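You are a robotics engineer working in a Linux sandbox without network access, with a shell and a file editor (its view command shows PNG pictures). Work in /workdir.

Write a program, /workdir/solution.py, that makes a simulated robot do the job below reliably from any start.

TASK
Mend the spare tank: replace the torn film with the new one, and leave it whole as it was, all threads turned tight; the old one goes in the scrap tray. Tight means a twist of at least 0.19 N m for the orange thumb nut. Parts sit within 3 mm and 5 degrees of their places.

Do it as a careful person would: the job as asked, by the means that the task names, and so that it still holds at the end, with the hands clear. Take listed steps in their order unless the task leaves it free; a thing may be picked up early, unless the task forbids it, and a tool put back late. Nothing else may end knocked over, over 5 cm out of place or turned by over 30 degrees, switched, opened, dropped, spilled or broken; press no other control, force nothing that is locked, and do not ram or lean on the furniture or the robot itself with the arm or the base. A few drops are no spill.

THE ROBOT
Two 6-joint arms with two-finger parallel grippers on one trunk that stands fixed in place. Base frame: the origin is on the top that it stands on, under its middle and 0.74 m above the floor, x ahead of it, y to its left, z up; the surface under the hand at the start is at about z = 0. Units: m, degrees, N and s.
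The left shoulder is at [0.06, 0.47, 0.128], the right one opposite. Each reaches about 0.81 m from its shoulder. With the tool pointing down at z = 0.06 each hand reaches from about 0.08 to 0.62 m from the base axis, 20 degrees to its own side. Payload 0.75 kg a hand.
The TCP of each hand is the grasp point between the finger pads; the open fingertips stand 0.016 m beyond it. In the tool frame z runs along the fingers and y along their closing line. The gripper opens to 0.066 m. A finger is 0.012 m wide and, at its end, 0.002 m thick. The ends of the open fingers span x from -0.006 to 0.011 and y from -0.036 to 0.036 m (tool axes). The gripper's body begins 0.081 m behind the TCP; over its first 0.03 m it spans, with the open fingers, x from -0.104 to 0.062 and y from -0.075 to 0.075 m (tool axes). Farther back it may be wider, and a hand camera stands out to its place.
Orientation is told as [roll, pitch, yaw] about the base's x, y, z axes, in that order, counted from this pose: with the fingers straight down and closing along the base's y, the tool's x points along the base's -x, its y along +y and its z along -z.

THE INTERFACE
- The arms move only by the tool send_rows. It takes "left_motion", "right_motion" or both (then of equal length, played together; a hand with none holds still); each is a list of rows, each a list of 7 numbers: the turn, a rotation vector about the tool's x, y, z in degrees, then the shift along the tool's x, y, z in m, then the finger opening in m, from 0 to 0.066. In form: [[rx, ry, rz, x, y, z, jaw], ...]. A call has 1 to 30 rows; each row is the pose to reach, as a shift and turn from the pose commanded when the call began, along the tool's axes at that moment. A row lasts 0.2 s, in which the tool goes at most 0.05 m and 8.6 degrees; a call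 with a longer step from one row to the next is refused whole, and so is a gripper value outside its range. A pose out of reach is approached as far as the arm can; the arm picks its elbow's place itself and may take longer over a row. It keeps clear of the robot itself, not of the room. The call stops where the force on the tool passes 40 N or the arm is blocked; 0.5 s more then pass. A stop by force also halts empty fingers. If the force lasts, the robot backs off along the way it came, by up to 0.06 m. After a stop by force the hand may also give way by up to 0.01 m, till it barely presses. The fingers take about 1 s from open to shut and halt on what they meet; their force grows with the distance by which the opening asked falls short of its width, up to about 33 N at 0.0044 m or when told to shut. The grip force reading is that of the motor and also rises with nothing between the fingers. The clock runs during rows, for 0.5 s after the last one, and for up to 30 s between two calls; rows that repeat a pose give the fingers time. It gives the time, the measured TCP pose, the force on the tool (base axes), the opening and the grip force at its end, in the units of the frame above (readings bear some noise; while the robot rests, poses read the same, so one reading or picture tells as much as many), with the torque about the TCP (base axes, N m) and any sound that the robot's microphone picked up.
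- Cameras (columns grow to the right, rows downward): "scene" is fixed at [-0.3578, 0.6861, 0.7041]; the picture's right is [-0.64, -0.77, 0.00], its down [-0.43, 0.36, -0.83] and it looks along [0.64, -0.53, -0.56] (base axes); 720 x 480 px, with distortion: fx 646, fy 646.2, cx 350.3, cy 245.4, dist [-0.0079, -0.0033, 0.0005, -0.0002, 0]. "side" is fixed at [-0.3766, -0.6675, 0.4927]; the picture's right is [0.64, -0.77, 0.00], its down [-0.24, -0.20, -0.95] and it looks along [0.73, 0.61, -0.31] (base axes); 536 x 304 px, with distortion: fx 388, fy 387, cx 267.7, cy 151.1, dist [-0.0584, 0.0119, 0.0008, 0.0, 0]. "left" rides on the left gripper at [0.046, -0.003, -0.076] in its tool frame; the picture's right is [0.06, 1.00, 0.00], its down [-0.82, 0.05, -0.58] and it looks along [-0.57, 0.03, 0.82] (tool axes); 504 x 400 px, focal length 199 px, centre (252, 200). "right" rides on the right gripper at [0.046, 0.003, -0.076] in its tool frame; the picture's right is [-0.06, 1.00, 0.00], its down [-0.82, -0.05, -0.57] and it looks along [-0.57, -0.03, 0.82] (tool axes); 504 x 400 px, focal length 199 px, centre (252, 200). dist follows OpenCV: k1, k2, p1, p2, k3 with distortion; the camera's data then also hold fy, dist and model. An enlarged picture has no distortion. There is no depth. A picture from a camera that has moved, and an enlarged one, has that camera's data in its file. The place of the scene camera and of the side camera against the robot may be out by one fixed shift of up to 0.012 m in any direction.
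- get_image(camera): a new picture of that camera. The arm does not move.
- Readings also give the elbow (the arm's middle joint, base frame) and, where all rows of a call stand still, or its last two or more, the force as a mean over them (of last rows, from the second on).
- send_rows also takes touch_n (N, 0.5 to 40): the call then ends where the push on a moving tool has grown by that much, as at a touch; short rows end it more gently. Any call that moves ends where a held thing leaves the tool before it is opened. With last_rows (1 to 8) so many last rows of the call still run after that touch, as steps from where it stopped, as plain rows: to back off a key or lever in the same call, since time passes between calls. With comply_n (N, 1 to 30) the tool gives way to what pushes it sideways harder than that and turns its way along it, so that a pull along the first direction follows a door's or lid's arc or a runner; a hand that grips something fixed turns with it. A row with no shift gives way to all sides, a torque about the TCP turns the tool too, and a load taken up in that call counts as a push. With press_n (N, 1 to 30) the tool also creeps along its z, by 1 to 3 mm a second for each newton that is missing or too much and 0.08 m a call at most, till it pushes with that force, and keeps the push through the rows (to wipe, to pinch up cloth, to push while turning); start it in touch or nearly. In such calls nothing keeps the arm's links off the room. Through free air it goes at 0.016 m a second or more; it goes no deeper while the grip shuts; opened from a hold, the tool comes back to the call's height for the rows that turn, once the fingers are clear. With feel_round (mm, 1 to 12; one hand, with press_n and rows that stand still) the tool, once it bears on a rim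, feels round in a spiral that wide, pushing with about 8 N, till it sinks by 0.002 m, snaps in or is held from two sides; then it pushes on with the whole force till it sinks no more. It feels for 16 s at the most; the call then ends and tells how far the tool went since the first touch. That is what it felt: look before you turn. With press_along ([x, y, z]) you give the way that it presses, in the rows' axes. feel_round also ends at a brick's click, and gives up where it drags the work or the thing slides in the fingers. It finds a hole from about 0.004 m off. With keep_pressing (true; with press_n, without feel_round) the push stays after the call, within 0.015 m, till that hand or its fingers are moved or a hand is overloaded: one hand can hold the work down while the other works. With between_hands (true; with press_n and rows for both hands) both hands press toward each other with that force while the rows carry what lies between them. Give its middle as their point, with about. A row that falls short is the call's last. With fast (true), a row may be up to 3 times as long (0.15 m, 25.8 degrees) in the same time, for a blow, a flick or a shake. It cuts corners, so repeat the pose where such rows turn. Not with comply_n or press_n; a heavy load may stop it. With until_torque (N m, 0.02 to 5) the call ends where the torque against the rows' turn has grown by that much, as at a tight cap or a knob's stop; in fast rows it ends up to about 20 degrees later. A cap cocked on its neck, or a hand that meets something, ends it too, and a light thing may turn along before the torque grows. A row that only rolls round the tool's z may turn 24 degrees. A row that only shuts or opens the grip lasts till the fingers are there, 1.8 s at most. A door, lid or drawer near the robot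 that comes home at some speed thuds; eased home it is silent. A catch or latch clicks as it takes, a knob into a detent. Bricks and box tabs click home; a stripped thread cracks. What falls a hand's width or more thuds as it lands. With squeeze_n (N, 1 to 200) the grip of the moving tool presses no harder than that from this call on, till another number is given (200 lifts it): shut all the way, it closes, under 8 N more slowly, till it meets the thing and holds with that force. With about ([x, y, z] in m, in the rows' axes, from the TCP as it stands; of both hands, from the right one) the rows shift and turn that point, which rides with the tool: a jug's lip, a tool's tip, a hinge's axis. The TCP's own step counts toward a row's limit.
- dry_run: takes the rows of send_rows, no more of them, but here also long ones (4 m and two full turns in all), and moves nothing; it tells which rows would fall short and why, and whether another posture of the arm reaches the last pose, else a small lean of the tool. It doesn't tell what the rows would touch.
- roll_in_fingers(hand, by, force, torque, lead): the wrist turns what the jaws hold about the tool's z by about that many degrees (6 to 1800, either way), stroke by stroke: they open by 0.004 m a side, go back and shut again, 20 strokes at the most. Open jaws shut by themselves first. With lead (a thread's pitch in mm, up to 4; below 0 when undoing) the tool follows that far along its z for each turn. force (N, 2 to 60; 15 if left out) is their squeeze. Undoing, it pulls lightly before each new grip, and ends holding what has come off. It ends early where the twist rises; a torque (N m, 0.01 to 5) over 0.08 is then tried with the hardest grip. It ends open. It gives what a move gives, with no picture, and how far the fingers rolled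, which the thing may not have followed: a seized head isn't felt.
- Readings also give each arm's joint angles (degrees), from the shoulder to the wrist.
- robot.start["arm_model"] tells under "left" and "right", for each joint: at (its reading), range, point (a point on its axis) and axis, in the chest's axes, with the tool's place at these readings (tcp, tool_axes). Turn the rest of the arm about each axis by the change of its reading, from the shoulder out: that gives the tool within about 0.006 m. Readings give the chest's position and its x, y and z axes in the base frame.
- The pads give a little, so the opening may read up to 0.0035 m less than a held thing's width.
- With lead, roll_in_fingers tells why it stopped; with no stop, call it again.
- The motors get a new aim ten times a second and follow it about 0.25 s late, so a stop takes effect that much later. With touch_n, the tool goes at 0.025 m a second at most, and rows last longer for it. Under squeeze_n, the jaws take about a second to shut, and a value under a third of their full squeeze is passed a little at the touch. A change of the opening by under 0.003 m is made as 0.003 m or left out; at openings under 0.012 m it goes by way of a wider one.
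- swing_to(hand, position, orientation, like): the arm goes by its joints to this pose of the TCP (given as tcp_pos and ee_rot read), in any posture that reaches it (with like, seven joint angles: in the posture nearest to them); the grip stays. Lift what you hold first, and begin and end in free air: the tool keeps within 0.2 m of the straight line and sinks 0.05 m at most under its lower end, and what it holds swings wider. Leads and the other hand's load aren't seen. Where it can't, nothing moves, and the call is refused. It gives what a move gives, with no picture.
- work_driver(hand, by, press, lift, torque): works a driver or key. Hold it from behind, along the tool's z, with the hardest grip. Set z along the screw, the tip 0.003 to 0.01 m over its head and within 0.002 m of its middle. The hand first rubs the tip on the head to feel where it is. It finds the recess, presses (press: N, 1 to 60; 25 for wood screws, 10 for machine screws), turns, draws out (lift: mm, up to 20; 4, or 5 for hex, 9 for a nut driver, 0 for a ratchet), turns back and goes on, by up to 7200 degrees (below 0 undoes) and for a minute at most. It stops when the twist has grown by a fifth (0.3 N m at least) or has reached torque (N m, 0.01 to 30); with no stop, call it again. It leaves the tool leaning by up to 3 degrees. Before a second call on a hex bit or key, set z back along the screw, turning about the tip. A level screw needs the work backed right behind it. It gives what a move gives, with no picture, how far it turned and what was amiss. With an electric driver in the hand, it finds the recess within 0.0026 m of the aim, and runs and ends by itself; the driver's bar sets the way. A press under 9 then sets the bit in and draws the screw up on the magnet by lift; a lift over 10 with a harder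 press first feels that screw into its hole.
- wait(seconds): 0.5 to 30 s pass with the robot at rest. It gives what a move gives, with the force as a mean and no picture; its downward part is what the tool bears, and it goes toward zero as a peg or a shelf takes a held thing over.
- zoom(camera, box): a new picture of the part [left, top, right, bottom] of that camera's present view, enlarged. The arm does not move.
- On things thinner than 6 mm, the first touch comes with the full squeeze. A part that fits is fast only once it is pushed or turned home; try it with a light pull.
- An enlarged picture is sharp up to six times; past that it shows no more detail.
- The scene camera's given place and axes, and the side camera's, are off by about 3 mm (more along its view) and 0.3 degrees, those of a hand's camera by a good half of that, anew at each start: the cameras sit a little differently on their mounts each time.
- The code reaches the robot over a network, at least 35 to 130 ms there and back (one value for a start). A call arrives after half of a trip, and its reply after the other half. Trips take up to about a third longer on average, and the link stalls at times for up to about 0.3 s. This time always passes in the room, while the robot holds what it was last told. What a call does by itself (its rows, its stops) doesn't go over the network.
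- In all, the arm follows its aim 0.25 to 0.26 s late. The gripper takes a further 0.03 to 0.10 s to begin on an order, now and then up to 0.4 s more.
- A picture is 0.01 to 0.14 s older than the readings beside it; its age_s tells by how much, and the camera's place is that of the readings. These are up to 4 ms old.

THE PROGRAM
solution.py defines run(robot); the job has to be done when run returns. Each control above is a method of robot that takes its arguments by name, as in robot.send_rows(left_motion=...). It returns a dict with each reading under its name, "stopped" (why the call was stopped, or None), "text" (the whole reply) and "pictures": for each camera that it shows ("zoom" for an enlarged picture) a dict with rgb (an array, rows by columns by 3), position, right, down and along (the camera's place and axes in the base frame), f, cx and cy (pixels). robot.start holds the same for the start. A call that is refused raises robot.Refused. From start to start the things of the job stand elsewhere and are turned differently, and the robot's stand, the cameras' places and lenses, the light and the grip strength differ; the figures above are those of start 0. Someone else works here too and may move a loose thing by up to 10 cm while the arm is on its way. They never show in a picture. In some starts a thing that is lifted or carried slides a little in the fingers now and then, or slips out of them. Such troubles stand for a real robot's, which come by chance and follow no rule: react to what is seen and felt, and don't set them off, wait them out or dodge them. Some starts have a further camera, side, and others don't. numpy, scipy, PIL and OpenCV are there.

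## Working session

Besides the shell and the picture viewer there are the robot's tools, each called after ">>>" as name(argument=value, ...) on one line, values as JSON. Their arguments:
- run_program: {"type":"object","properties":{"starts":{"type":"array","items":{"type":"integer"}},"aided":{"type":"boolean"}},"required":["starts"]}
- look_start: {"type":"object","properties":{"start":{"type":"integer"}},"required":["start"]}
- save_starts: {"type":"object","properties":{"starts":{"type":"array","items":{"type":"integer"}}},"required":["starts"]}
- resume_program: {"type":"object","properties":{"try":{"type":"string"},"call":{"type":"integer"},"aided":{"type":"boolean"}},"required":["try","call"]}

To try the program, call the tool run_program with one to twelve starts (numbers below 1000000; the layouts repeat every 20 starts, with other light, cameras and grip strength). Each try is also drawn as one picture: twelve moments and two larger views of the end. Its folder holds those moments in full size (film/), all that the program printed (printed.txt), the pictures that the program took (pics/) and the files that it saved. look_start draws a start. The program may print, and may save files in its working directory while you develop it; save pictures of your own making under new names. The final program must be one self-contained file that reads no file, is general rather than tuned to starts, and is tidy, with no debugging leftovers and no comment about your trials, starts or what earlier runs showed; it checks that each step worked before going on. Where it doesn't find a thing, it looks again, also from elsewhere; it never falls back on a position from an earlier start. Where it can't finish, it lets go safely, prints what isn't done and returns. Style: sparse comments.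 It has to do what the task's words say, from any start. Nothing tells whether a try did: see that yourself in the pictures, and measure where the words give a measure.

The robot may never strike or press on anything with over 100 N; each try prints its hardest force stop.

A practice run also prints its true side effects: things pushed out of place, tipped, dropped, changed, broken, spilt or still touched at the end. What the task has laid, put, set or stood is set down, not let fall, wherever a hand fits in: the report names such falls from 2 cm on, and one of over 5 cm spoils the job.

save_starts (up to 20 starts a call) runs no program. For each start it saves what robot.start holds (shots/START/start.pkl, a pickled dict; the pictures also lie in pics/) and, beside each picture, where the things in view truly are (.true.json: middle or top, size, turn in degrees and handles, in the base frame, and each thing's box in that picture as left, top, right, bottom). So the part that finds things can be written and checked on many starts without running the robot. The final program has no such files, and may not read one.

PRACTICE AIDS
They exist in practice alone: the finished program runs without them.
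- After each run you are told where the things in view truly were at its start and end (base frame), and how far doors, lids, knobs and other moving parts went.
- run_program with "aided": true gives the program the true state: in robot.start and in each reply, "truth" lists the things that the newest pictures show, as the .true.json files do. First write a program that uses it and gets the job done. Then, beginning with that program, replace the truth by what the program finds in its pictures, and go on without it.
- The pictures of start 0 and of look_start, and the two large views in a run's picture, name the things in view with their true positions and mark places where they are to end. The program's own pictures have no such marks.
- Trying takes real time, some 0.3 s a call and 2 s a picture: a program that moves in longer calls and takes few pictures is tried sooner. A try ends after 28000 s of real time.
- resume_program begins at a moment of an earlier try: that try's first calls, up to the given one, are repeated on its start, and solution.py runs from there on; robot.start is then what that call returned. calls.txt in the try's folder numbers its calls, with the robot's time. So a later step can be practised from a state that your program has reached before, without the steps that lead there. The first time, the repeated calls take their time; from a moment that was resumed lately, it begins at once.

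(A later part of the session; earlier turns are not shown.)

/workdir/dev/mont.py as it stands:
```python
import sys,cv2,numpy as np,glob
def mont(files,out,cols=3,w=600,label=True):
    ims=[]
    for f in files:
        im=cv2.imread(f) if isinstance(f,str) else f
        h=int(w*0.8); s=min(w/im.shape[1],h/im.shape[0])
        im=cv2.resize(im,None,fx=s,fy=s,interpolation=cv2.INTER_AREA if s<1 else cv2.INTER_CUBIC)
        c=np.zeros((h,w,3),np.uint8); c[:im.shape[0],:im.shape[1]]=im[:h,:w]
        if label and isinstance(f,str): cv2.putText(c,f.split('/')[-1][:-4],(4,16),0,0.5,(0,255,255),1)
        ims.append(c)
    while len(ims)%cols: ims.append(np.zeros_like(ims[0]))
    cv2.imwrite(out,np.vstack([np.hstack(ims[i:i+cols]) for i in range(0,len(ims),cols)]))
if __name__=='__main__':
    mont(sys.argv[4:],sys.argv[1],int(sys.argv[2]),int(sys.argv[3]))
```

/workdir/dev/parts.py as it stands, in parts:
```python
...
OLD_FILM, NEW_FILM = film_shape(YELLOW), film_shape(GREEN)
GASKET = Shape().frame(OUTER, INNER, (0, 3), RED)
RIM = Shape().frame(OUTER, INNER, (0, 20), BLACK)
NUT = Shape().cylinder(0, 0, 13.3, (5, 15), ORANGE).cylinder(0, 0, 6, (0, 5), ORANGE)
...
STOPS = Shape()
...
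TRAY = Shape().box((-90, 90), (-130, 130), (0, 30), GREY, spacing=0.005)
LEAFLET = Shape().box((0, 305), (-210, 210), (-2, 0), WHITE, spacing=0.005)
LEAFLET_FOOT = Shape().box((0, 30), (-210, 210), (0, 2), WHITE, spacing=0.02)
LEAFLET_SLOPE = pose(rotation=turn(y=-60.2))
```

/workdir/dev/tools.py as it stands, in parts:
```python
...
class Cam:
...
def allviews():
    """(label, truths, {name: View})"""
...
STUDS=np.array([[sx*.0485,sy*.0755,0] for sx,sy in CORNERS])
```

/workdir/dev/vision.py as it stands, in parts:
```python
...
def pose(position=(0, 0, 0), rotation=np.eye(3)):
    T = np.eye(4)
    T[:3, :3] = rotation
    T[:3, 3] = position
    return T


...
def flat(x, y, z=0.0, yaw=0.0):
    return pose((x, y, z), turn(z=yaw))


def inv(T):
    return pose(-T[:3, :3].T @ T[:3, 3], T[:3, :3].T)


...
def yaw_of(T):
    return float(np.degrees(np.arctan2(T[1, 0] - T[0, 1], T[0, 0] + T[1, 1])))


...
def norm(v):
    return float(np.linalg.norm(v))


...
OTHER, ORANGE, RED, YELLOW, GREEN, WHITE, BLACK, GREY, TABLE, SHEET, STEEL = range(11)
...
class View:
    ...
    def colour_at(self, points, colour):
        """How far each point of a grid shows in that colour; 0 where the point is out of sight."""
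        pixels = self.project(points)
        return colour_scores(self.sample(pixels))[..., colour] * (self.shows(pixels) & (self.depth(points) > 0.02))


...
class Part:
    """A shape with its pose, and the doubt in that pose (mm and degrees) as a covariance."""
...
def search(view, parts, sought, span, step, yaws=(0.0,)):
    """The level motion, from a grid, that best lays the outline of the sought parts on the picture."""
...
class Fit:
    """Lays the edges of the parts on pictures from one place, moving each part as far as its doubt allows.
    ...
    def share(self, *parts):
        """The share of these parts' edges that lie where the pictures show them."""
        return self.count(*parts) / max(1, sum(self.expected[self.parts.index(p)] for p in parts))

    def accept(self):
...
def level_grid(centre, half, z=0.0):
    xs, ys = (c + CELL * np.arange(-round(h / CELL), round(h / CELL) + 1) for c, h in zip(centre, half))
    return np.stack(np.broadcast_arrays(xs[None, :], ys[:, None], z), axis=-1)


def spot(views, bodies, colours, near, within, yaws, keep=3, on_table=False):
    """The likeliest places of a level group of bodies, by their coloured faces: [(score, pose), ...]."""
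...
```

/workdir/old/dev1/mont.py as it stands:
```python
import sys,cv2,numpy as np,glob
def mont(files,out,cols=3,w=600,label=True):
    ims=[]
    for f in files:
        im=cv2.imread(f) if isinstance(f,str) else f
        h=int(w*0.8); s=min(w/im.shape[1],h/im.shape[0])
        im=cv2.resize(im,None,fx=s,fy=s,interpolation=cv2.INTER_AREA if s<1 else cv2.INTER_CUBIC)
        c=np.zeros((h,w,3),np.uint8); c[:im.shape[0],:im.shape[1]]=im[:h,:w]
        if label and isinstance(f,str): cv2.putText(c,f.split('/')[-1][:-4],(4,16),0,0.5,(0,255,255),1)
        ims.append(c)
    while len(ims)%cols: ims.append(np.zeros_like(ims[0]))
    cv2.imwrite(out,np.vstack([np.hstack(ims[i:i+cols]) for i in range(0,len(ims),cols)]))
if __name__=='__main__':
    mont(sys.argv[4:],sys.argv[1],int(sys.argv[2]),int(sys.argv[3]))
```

View /tmp/m.png

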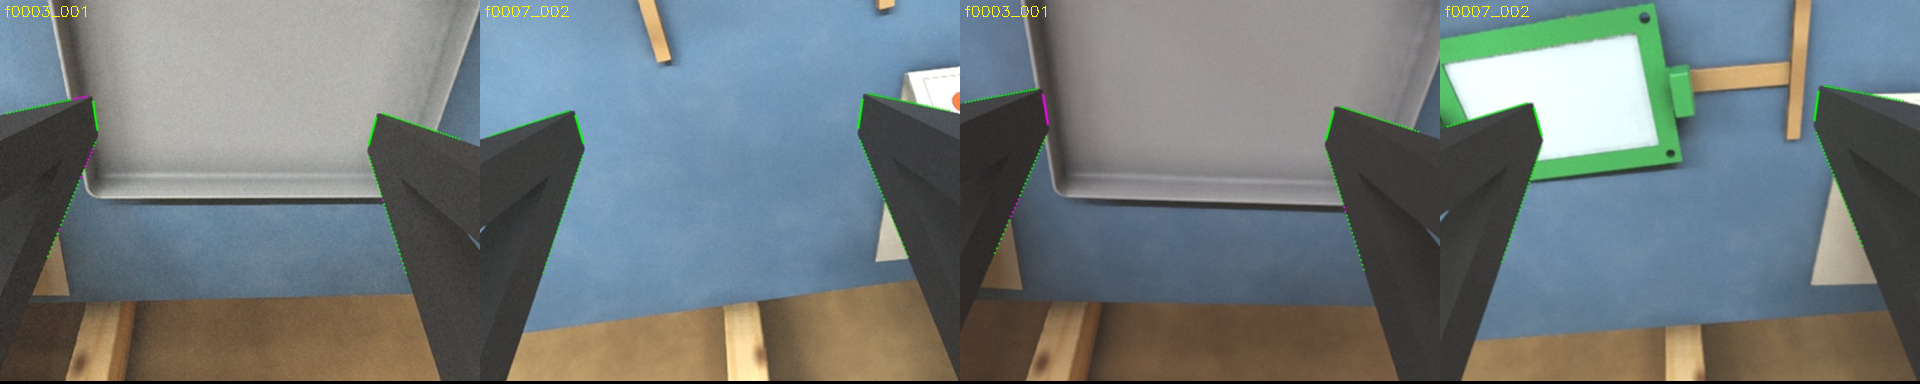

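```bash
cd /workdir; cat > dev/t4.py <<'E'
from tools import *
def tank(T):
    return [Part('stops',STOPS,T),Part('old',OLD_FILM,T@flat(0,0,.008)),Part('gasket',GASKET,T@flat(0,0,.012)),Part('rim',RIM,T@flat(0,0,.015))]+[Part('nut',NUT,T@flat(*s[:2],.035)) for s in STUDS]
I=np.eye(4)
for i,tr,V in allviews():
    if len(sys.argv)>1 and i<int(sys.argv[1]): continue
    c=np.array(tr['black tank rim']['centre'][:2]); P=tank(flat(*c)); out=[]; fixed=[]
    for cam in('scene','side'):
        if cam not in V: continue
        v=V[cam]; C=Cam(pose(v.eye),(10,10,10,.4,.4,.4)); M=search(v,P,P,.04,.003)
        f=Fit([v],P,(8,4,3),C,{C:M}); f.views=[w for n,w in V.items() if n.startswith(cam)]; f.accept(); fixed+=f.views; out.append('%.2f'%f.share(*P))
    lf=tr['leaflet']; F=flat(*lf['centre'][:2],0,lf['yaw']+90)@flat(-.0965,0)
    for vs in (fixed,[v for n,v in V.items() if n.startswith('scene')]):
        s,T=spot(vs,[(LEAFLET_FOOT,I)],[WHITE],(.4,0),(.25,.3),range(-20,21,2),1,True)[0]
        D=inv(F)@T; out.append('leaf %.2f (%.0f %.0f %.0f)'%(s,D[0,3]*1e3,D[1,3]*1e3,yaw_of(D)))
        p=Part('leaf',LEAFLET,T@LEAFLET_SLOPE,(15,25,.1,.1,.1,3)); f=Fit(vs,[p],(25,12,6,3)); f.accept(); D=inv(F)@p.T@inv(LEAFLET_SLOPE); out.append('%.2f (%.0f %.0f %.0f)'%(f.share(p),D[0,3]*1e3,D[1,3]*1e3,yaw_of(D)))
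    g=level_grid((.3,0),(.55,.75)); free=np.max([v.colour_at(g,TABLE) for v in fixed],0)>.5
    out.append('edge %.0f'%((g[0,:,0][free.sum(0)>25].max()-c[0])*1e3))
    for name,shape,col,ot,dy in(('new film',NEW_FILM,GREEN,False,-90),('scrap tray',TRAY,GREY,True,90)):
        t=tr[name]; F=flat(*t['centre'][:2],0,t['yaw']+dy); o=[]
        for n,v in V.items():
            if i>=20 and n[:4] in('side',): continue
            s,T=spot([v],[(shape,I)],[col],(.25,0),(.35,.65),range(-90,90,6),1,ot)[0]
            p=Part(name,shape,T,(10,10,4,2,2,4)); f=Fit([v],[p],(15,8,4,3)); f.accept()
            o.append('%s %.2f/%.2f@%.0f'%(n[:2],s,f.share(p),norm(p.T[:2,3]-F[:2,3])*1e3))
        out.append('\n      '+name[:3]+' '+' '.join(o) if i>=20 else name[:3]+' '+' '.join(o))
    print(i,' '.join(out))
E
time python3 dev/t4.py
```

```text
0 0.84 0.84 leaf 0.75 (3 -8 -1) 0.54 (4 2 -0) leaf 1.00 (3 -8 -1) 0.56 (3 -4 -0) edge 364 new sc 0.74/0.83@0 si 0.49/0.54@2 scr sc 1.17/0.46@6 si 0.71/0.00@530
1 0.79 0.90 leaf 1.08 (1 -4 0) 0.70 (2 3 0) leaf 1.11 (1 -4 0) 0.68 (-0 -2 1) edge 364 new sc 0.87/0.95@6 si 0.46/0.50@6 scr sc 1.32/0.72@3 si 1.17/0.00@406
2 0.60 0.75 leaf 0.92 (1 7 -1) 0.70 (-1 0 -0) leaf 0.86 (2 -45 -1) 0.37 (1 -46 -1) edge 362 new sc 0.87/0.88@6 si 0.91/0.97@1 scr sc 1.09/0.30@18 si 1.23/0.89@3
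3 0.80 0.70 leaf 0.92 (2 -14 -1) 0.44 (2 -0 -0) leaf 1.09 (5 2 -1) 0.58 (3 3 -0) edge 368 new sc 0.85/1.00@2 si 0.77/0.77@2 scr sc 1.21/0.71@2 si 1.11/0.13@424
4 0.77 0.47 leaf 0.88 (1 -2 0) 0.47 (3 -4 -0) leaf 0.85 (1 -2 0) 0.38 (3 7 0) edge 364 new sc 0.68/0.70@1 si 0.51/0.65@11 scr sc 0.78/0.06@763 si 0.65/0.18@873
5 0.87 0.70 leaf 1.11 (3 0 1) 0.59 (3 -2 0) leaf 1.12 (3 0 1) 0.53 (3 3 0) edge 368 new sc 0.90/0.97@1 si 0.66/0.70@1 scr sc 1.13/0.40@2 si 1.09/0.19@389
6 0.72 0.74 leaf 0.74 (-0 -4 -1) 0.65 (2 5 -0) leaf 1.07 (-1 -0 -1) 0.57 (3 5 -0) edge 360 new sc 0.87/0.97@2 si 0.78/0.96@6 scr sc 1.04/0.16@450 si 0.71/0.09@401
7 0.82 0.85 leaf 0.49 (-6 -15 -3) 0.72 (1 1 0) leaf 0.57 (-3 17 -1) 0.82 (1 1 -0) edge 340 new sc 0.58/0.67@3 si 0.30/0.36@17 scr sc 0.71/0.14@381 si 0.94/0.14@784
8 0.63 0.66 leaf 0.75 (2 -1 0) 0.57 (2 1 1) leaf 1.17 (2 3 0) 0.78 (3 1 1) edge 364 new sc 0.54/0.57@3 si 0.56/0.94@4 scr sc 1.09/0.70@6 si 0.63/0.13@725
9 0.79 0.75 leaf 0.83 (-1 3 -1) 0.54 (3 -0 1) leaf 1.00 (-2 -1 -1) 0.68 (3 3 1) edge 360 new sc 0.92/0.99@1 si 0.63/0.75@2 scr sc 0.90/0.15@444 si 0.56/0.02@452
10 0.83 0.82 leaf 0.70 (0 2 -1) 0.59 (1 -1 -0) leaf 0.90 (0 10 -1) 0.44 (2 2 -0) edge 364 new sc 0.57/0.55@5 si 0.71/0.84@13 scr sc 1.09/0.36@52 si 0.75/0.12@391
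11 0.76 0.85 leaf 0.90 (2 -16 0) 0.63 (2 -0 -0) leaf 1.03 (2 16 0) 0.73 (2 0 1) edge 364 new sc 0.88/0.94@2 si 0.81/0.88@1 scr sc 1.08/0.86@2 si 1.24/0.00@381
12 0.84 0.95 leaf 1.02 (0 0 1) 0.61 (3 -4 0) leaf 1.04 (1 4 1) 0.73 (2 -4 0) edge 358 new sc 0.89/0.96@2 si 0.89/0.99@4 scr sc 1.16/0.00@380 si 1.14/0.01@395
13 0.80 0.80 leaf 0.85 (-1 -6 0) 0.78 (0 2 0) leaf 0.68 (-1 -6 0) 0.73 (1 1 0) edge 366 new sc 0.90/0.94@3 si 0.88/0.93@2 scr sc 0.89/0.03@392 si 1.13/0.14@394
14 0.87 0.75 leaf 0.78 (1 -25 0) 0.62 (2 1 1) leaf 1.08 (1 -5 0) 0.68 (3 3 0) edge 362 new sc 0.88/0.97@2 si 0.74/0.95@2 scr sc 1.01/0.00@389 si 0.79/0.08@394
15 0.83 0.68 leaf 0.86 (3 -0 1) 0.60 (2 -3 0) leaf 1.03 (3 -4 1) 0.54 (3 3 1) edge 366 new sc 0.64/0.70@3 si 0.79/0.90@5 scr sc 1.09/0.71@2 si 1.44/0.64@4
16 0.85 0.93 leaf 1.10 (-1 0 0) 0.74 (3 4 0) leaf 1.15 (4 0 0) 0.65 (3 4 0) edge 362 new sc 0.86/0.95@3 si 0.81/0.96@3 scr sc 1.10/0.00@388 si 1.20/0.01@399
17 0.89 0.88 leaf 0.67 (-1 -5 0) 0.52 (4 -3 -0) leaf 0.83 (1 -86 0) 0.31 (3 -91 -0) edge 358 new sc 0.88/0.96@5 si 0.31/0.42@4 scr sc 1.13/0.00@397 si 0.94/0.19@59
18 0.83 0.82 leaf 1.06 (1 7 0) 0.55 (3 -0 -1) leaf 1.09 (5 3 -2) 0.54 (3 -2 -1) edge 366 new sc 0.66/0.63@1 si 0.87/0.98@4 scr sc 1.09/0.47@5 si 1.21/0.05@410
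19 0.80 0.82 leaf 0.88 (-1 -5 0) 0.64 (-2 1 0) leaf 0.99 (-1 -5 0) 0.95 (-2 1 0) edge 356 new sc 0.58/0.80@1 si 0.61/0.65@2 scr sc 1.08/0.56@5 si 0.88/0.09@401
20 0.89 0.75 leaf 0.94 (3 -4 -1) 0.64 (1 1 0) leaf 1.07 (4 4 -1) 0.76 (2 2 0) edge 368 
      new sc 0.73/0.73@0 le 0.00/0.00@831 ri 0.88/0.95@7 sc 0.35/0.40@0 le 0.19/0.18@58 ri 0.80/0.99@3 sc 0.18/0.15@40 
      scr sc 1.09/0.37@56 le 0.87/0.08@32 ri 0.67/0.00@738 sc 1.09/0.37@57 le 1.23/0.31@49 ri 1.23/0.15@503 sc 1.09/0.37@56
21 0.68 0.88 leaf 0.87 (1 -8 0) 0.60 (3 -2 -0) leaf 0.84 (5 -3 -2) 0.68 (0 -2 -0) edge 368 
      new sc 0.81/0.65@7 le 0.00/0.00@732 ri 0.85/0.98@3 sc 0.89/0.80@6 le 0.29/0.22@44 ri 0.87/0.96@4 sc 0.89/0.81@6 
      scr sc 1.28/0.63@4 le 1.45/0.84@17 ri 0.66/0.03@656 sc 1.06/0.18@70 le 1.54/0.84@13 ri 1.16/0.14@519 sc 1.07/0.00@398
22 0.79 0.65 leaf 0.88 (1 7 -1) 0.74 (-1 2 -0) leaf 0.92 (2 31 -1) 0.65 (-1 2 -0) edge 362 
      new sc 0.70/0.78@1 le 0.00/0.00@756 ri 0.86/0.97@9 sc 0.90/0.94@1 le 0.06/0.08@409 ri 0.29/0.99@36 sc 0.83/0.92@1 
      scr sc 1.05/0.80@3 le 0.95/0.84@8 ri 0.58/0.01@658 sc 1.11/0.04@406 le 1.16/0.62@8 ri 0.93/0.32@533 sc 1.10/0.02@395
23 0.87 0.73 leaf 1.00 (1 -2 -1) 0.63 (3 5 -0) leaf 1.07 (4 22 -1) 0.72 (3 5 -0) edge 368 
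      new sc 0.88/0.96@1 le 0.00/0.00@609 ri 0.36/0.96@24 sc 0.88/0.96@1 le 0.04/0.06@627 ri 0.53/0.95@37 sc 0.72/0.74@0 
      scr sc 1.05/0.53@1 le 1.19/0.64@24 ri 0.66/0.16@498 sc 1.33/0.20@847 le 0.83/0.39@37 ri 0.97/0.12@500 sc 1.04/0.10@434
24 0.80 0.76 leaf 1.02 (1 2 0) 0.50 (3 -2 0) leaf 0.97 (1 2 0) 0.61 (1 1 1) edge 364 
      new sc 0.80/0.79@1 le 0.00/0.00@596 ri 0.68/0.98@17 sc 0.56/0.53@5 le 0.20/0.83@56 ri 0.88/0.99@18 sc 0.89/0.96@1 
      scr sc 1.06/0.10@431 le 1.18/0.88@14 ri 0.61/0.04@831 sc 1.06/0.12@431 le 0.96/0.51@23 ri 1.14/0.08@533 sc 1.00/0.10@407
25 0.83 0.84 leaf 0.86 (-0 -4 1) 0.68 (2 2 1) leaf 0.93 (3 0 1) 0.66 (2 3 0) edge 364 
      new sc 0.92/0.97@2 le 0.00/0.00@600 ri 0.30/0.89@22 sc 0.92/0.97@2 le 0.00/0.00@638 ri 0.39/0.91@25 sc 0.57/0.57@1 
      scr sc 1.01/0.08@378 le 1.45/0.84@10 ri 0.74/0.30@544 sc 1.02/0.84@4 le 1.00/0.11@35 ri 1.10/0.30@546 sc 1.01/0.84@4
26 0.85 0.80 leaf 1.04 (-0 -4 -1) 0.72 (2 1 -0) leaf 1.05 (-0 -4 -1) 0.85 (2 2 0) edge 364 
      new sc 0.86/0.98@2 le 0.00/0.00@635 ri 0.24/0.82@8 sc 0.86/0.98@2 le 0.06/0.06@556 ri 0.29/0.93@18 sc 0.86/0.98@2 
      scr sc 1.11/0.18@441 le 1.51/0.95@12 ri 0.47/0.41@539 sc 1.11/0.18@441 le 1.23/0.21@16 ri 1.19/0.37@507 sc 1.11/0.18@441
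27 0.83 0.78 leaf 0.75 (2 -7 -1) 0.74 (1 -1 -1) leaf 0.87 (2 -55 -1) 0.52 (1 -59 -0) edge 364 
      new sc 0.84/0.93@9 le 0.00/0.00@711 ri 0.74/0.98@16 sc 0.84/0.93@9 le 0.29/0.86@341 ri 0.66/0.95@20 sc 0.84/0.93@9 
      scr sc 1.17/0.74@4 le 1.04/0.25@40 ri 0.67/0.01@714 sc 1.13/0.00@400 le 1.29/0.68@38 ri 1.04/0.37@458 sc 1.21/0.63@2
28 0.69 0.82 leaf 0.97 (2 -5 0) 0.72 (3 2 1) leaf 1.07 (2 -1 0) 0.90 (2 3 1) edge 364 
      new sc 0.64/0.67@2 le 0.00/0.00@675 ri 0.82/0.97@20 sc 0.39/0.48@3 le 0.38/0.35@121 ri 0.52/0.80@16 sc 0.33/0.28@5 
      scr sc 0.86/0.16@281 le 1.38/0.88@13 ri 0.61/0.00@768 sc 0.88/0.14@890 le 1.29/0.93@13 ri 0.86/0.10@557 sc 1.16/0.13@761
29 0.83 0.77 leaf 1.05 (2 -1 1) 0.75 (2 -0 1) leaf 1.05 (2 -1 1) 0.81 (2 1 1) edge 368 
      new sc 0.90/0.99@1 le 0.01/0.29@189 ri 0.38/0.96@15 sc 0.90/0.99@1 le 0.03/0.07@444 ri 0.22/0.82@30 sc 0.91/0.99@1 
      scr sc 1.16/0.19@442 le 1.24/0.85@3 ri 0.62/0.03@537 sc 1.16/0.20@441 le 0.93/0.12@24 ri 0.90/0.21@480 sc 1.16/0.19@442
real	1m7.190s
user	1m7.324s
sys	0m0.756s
```

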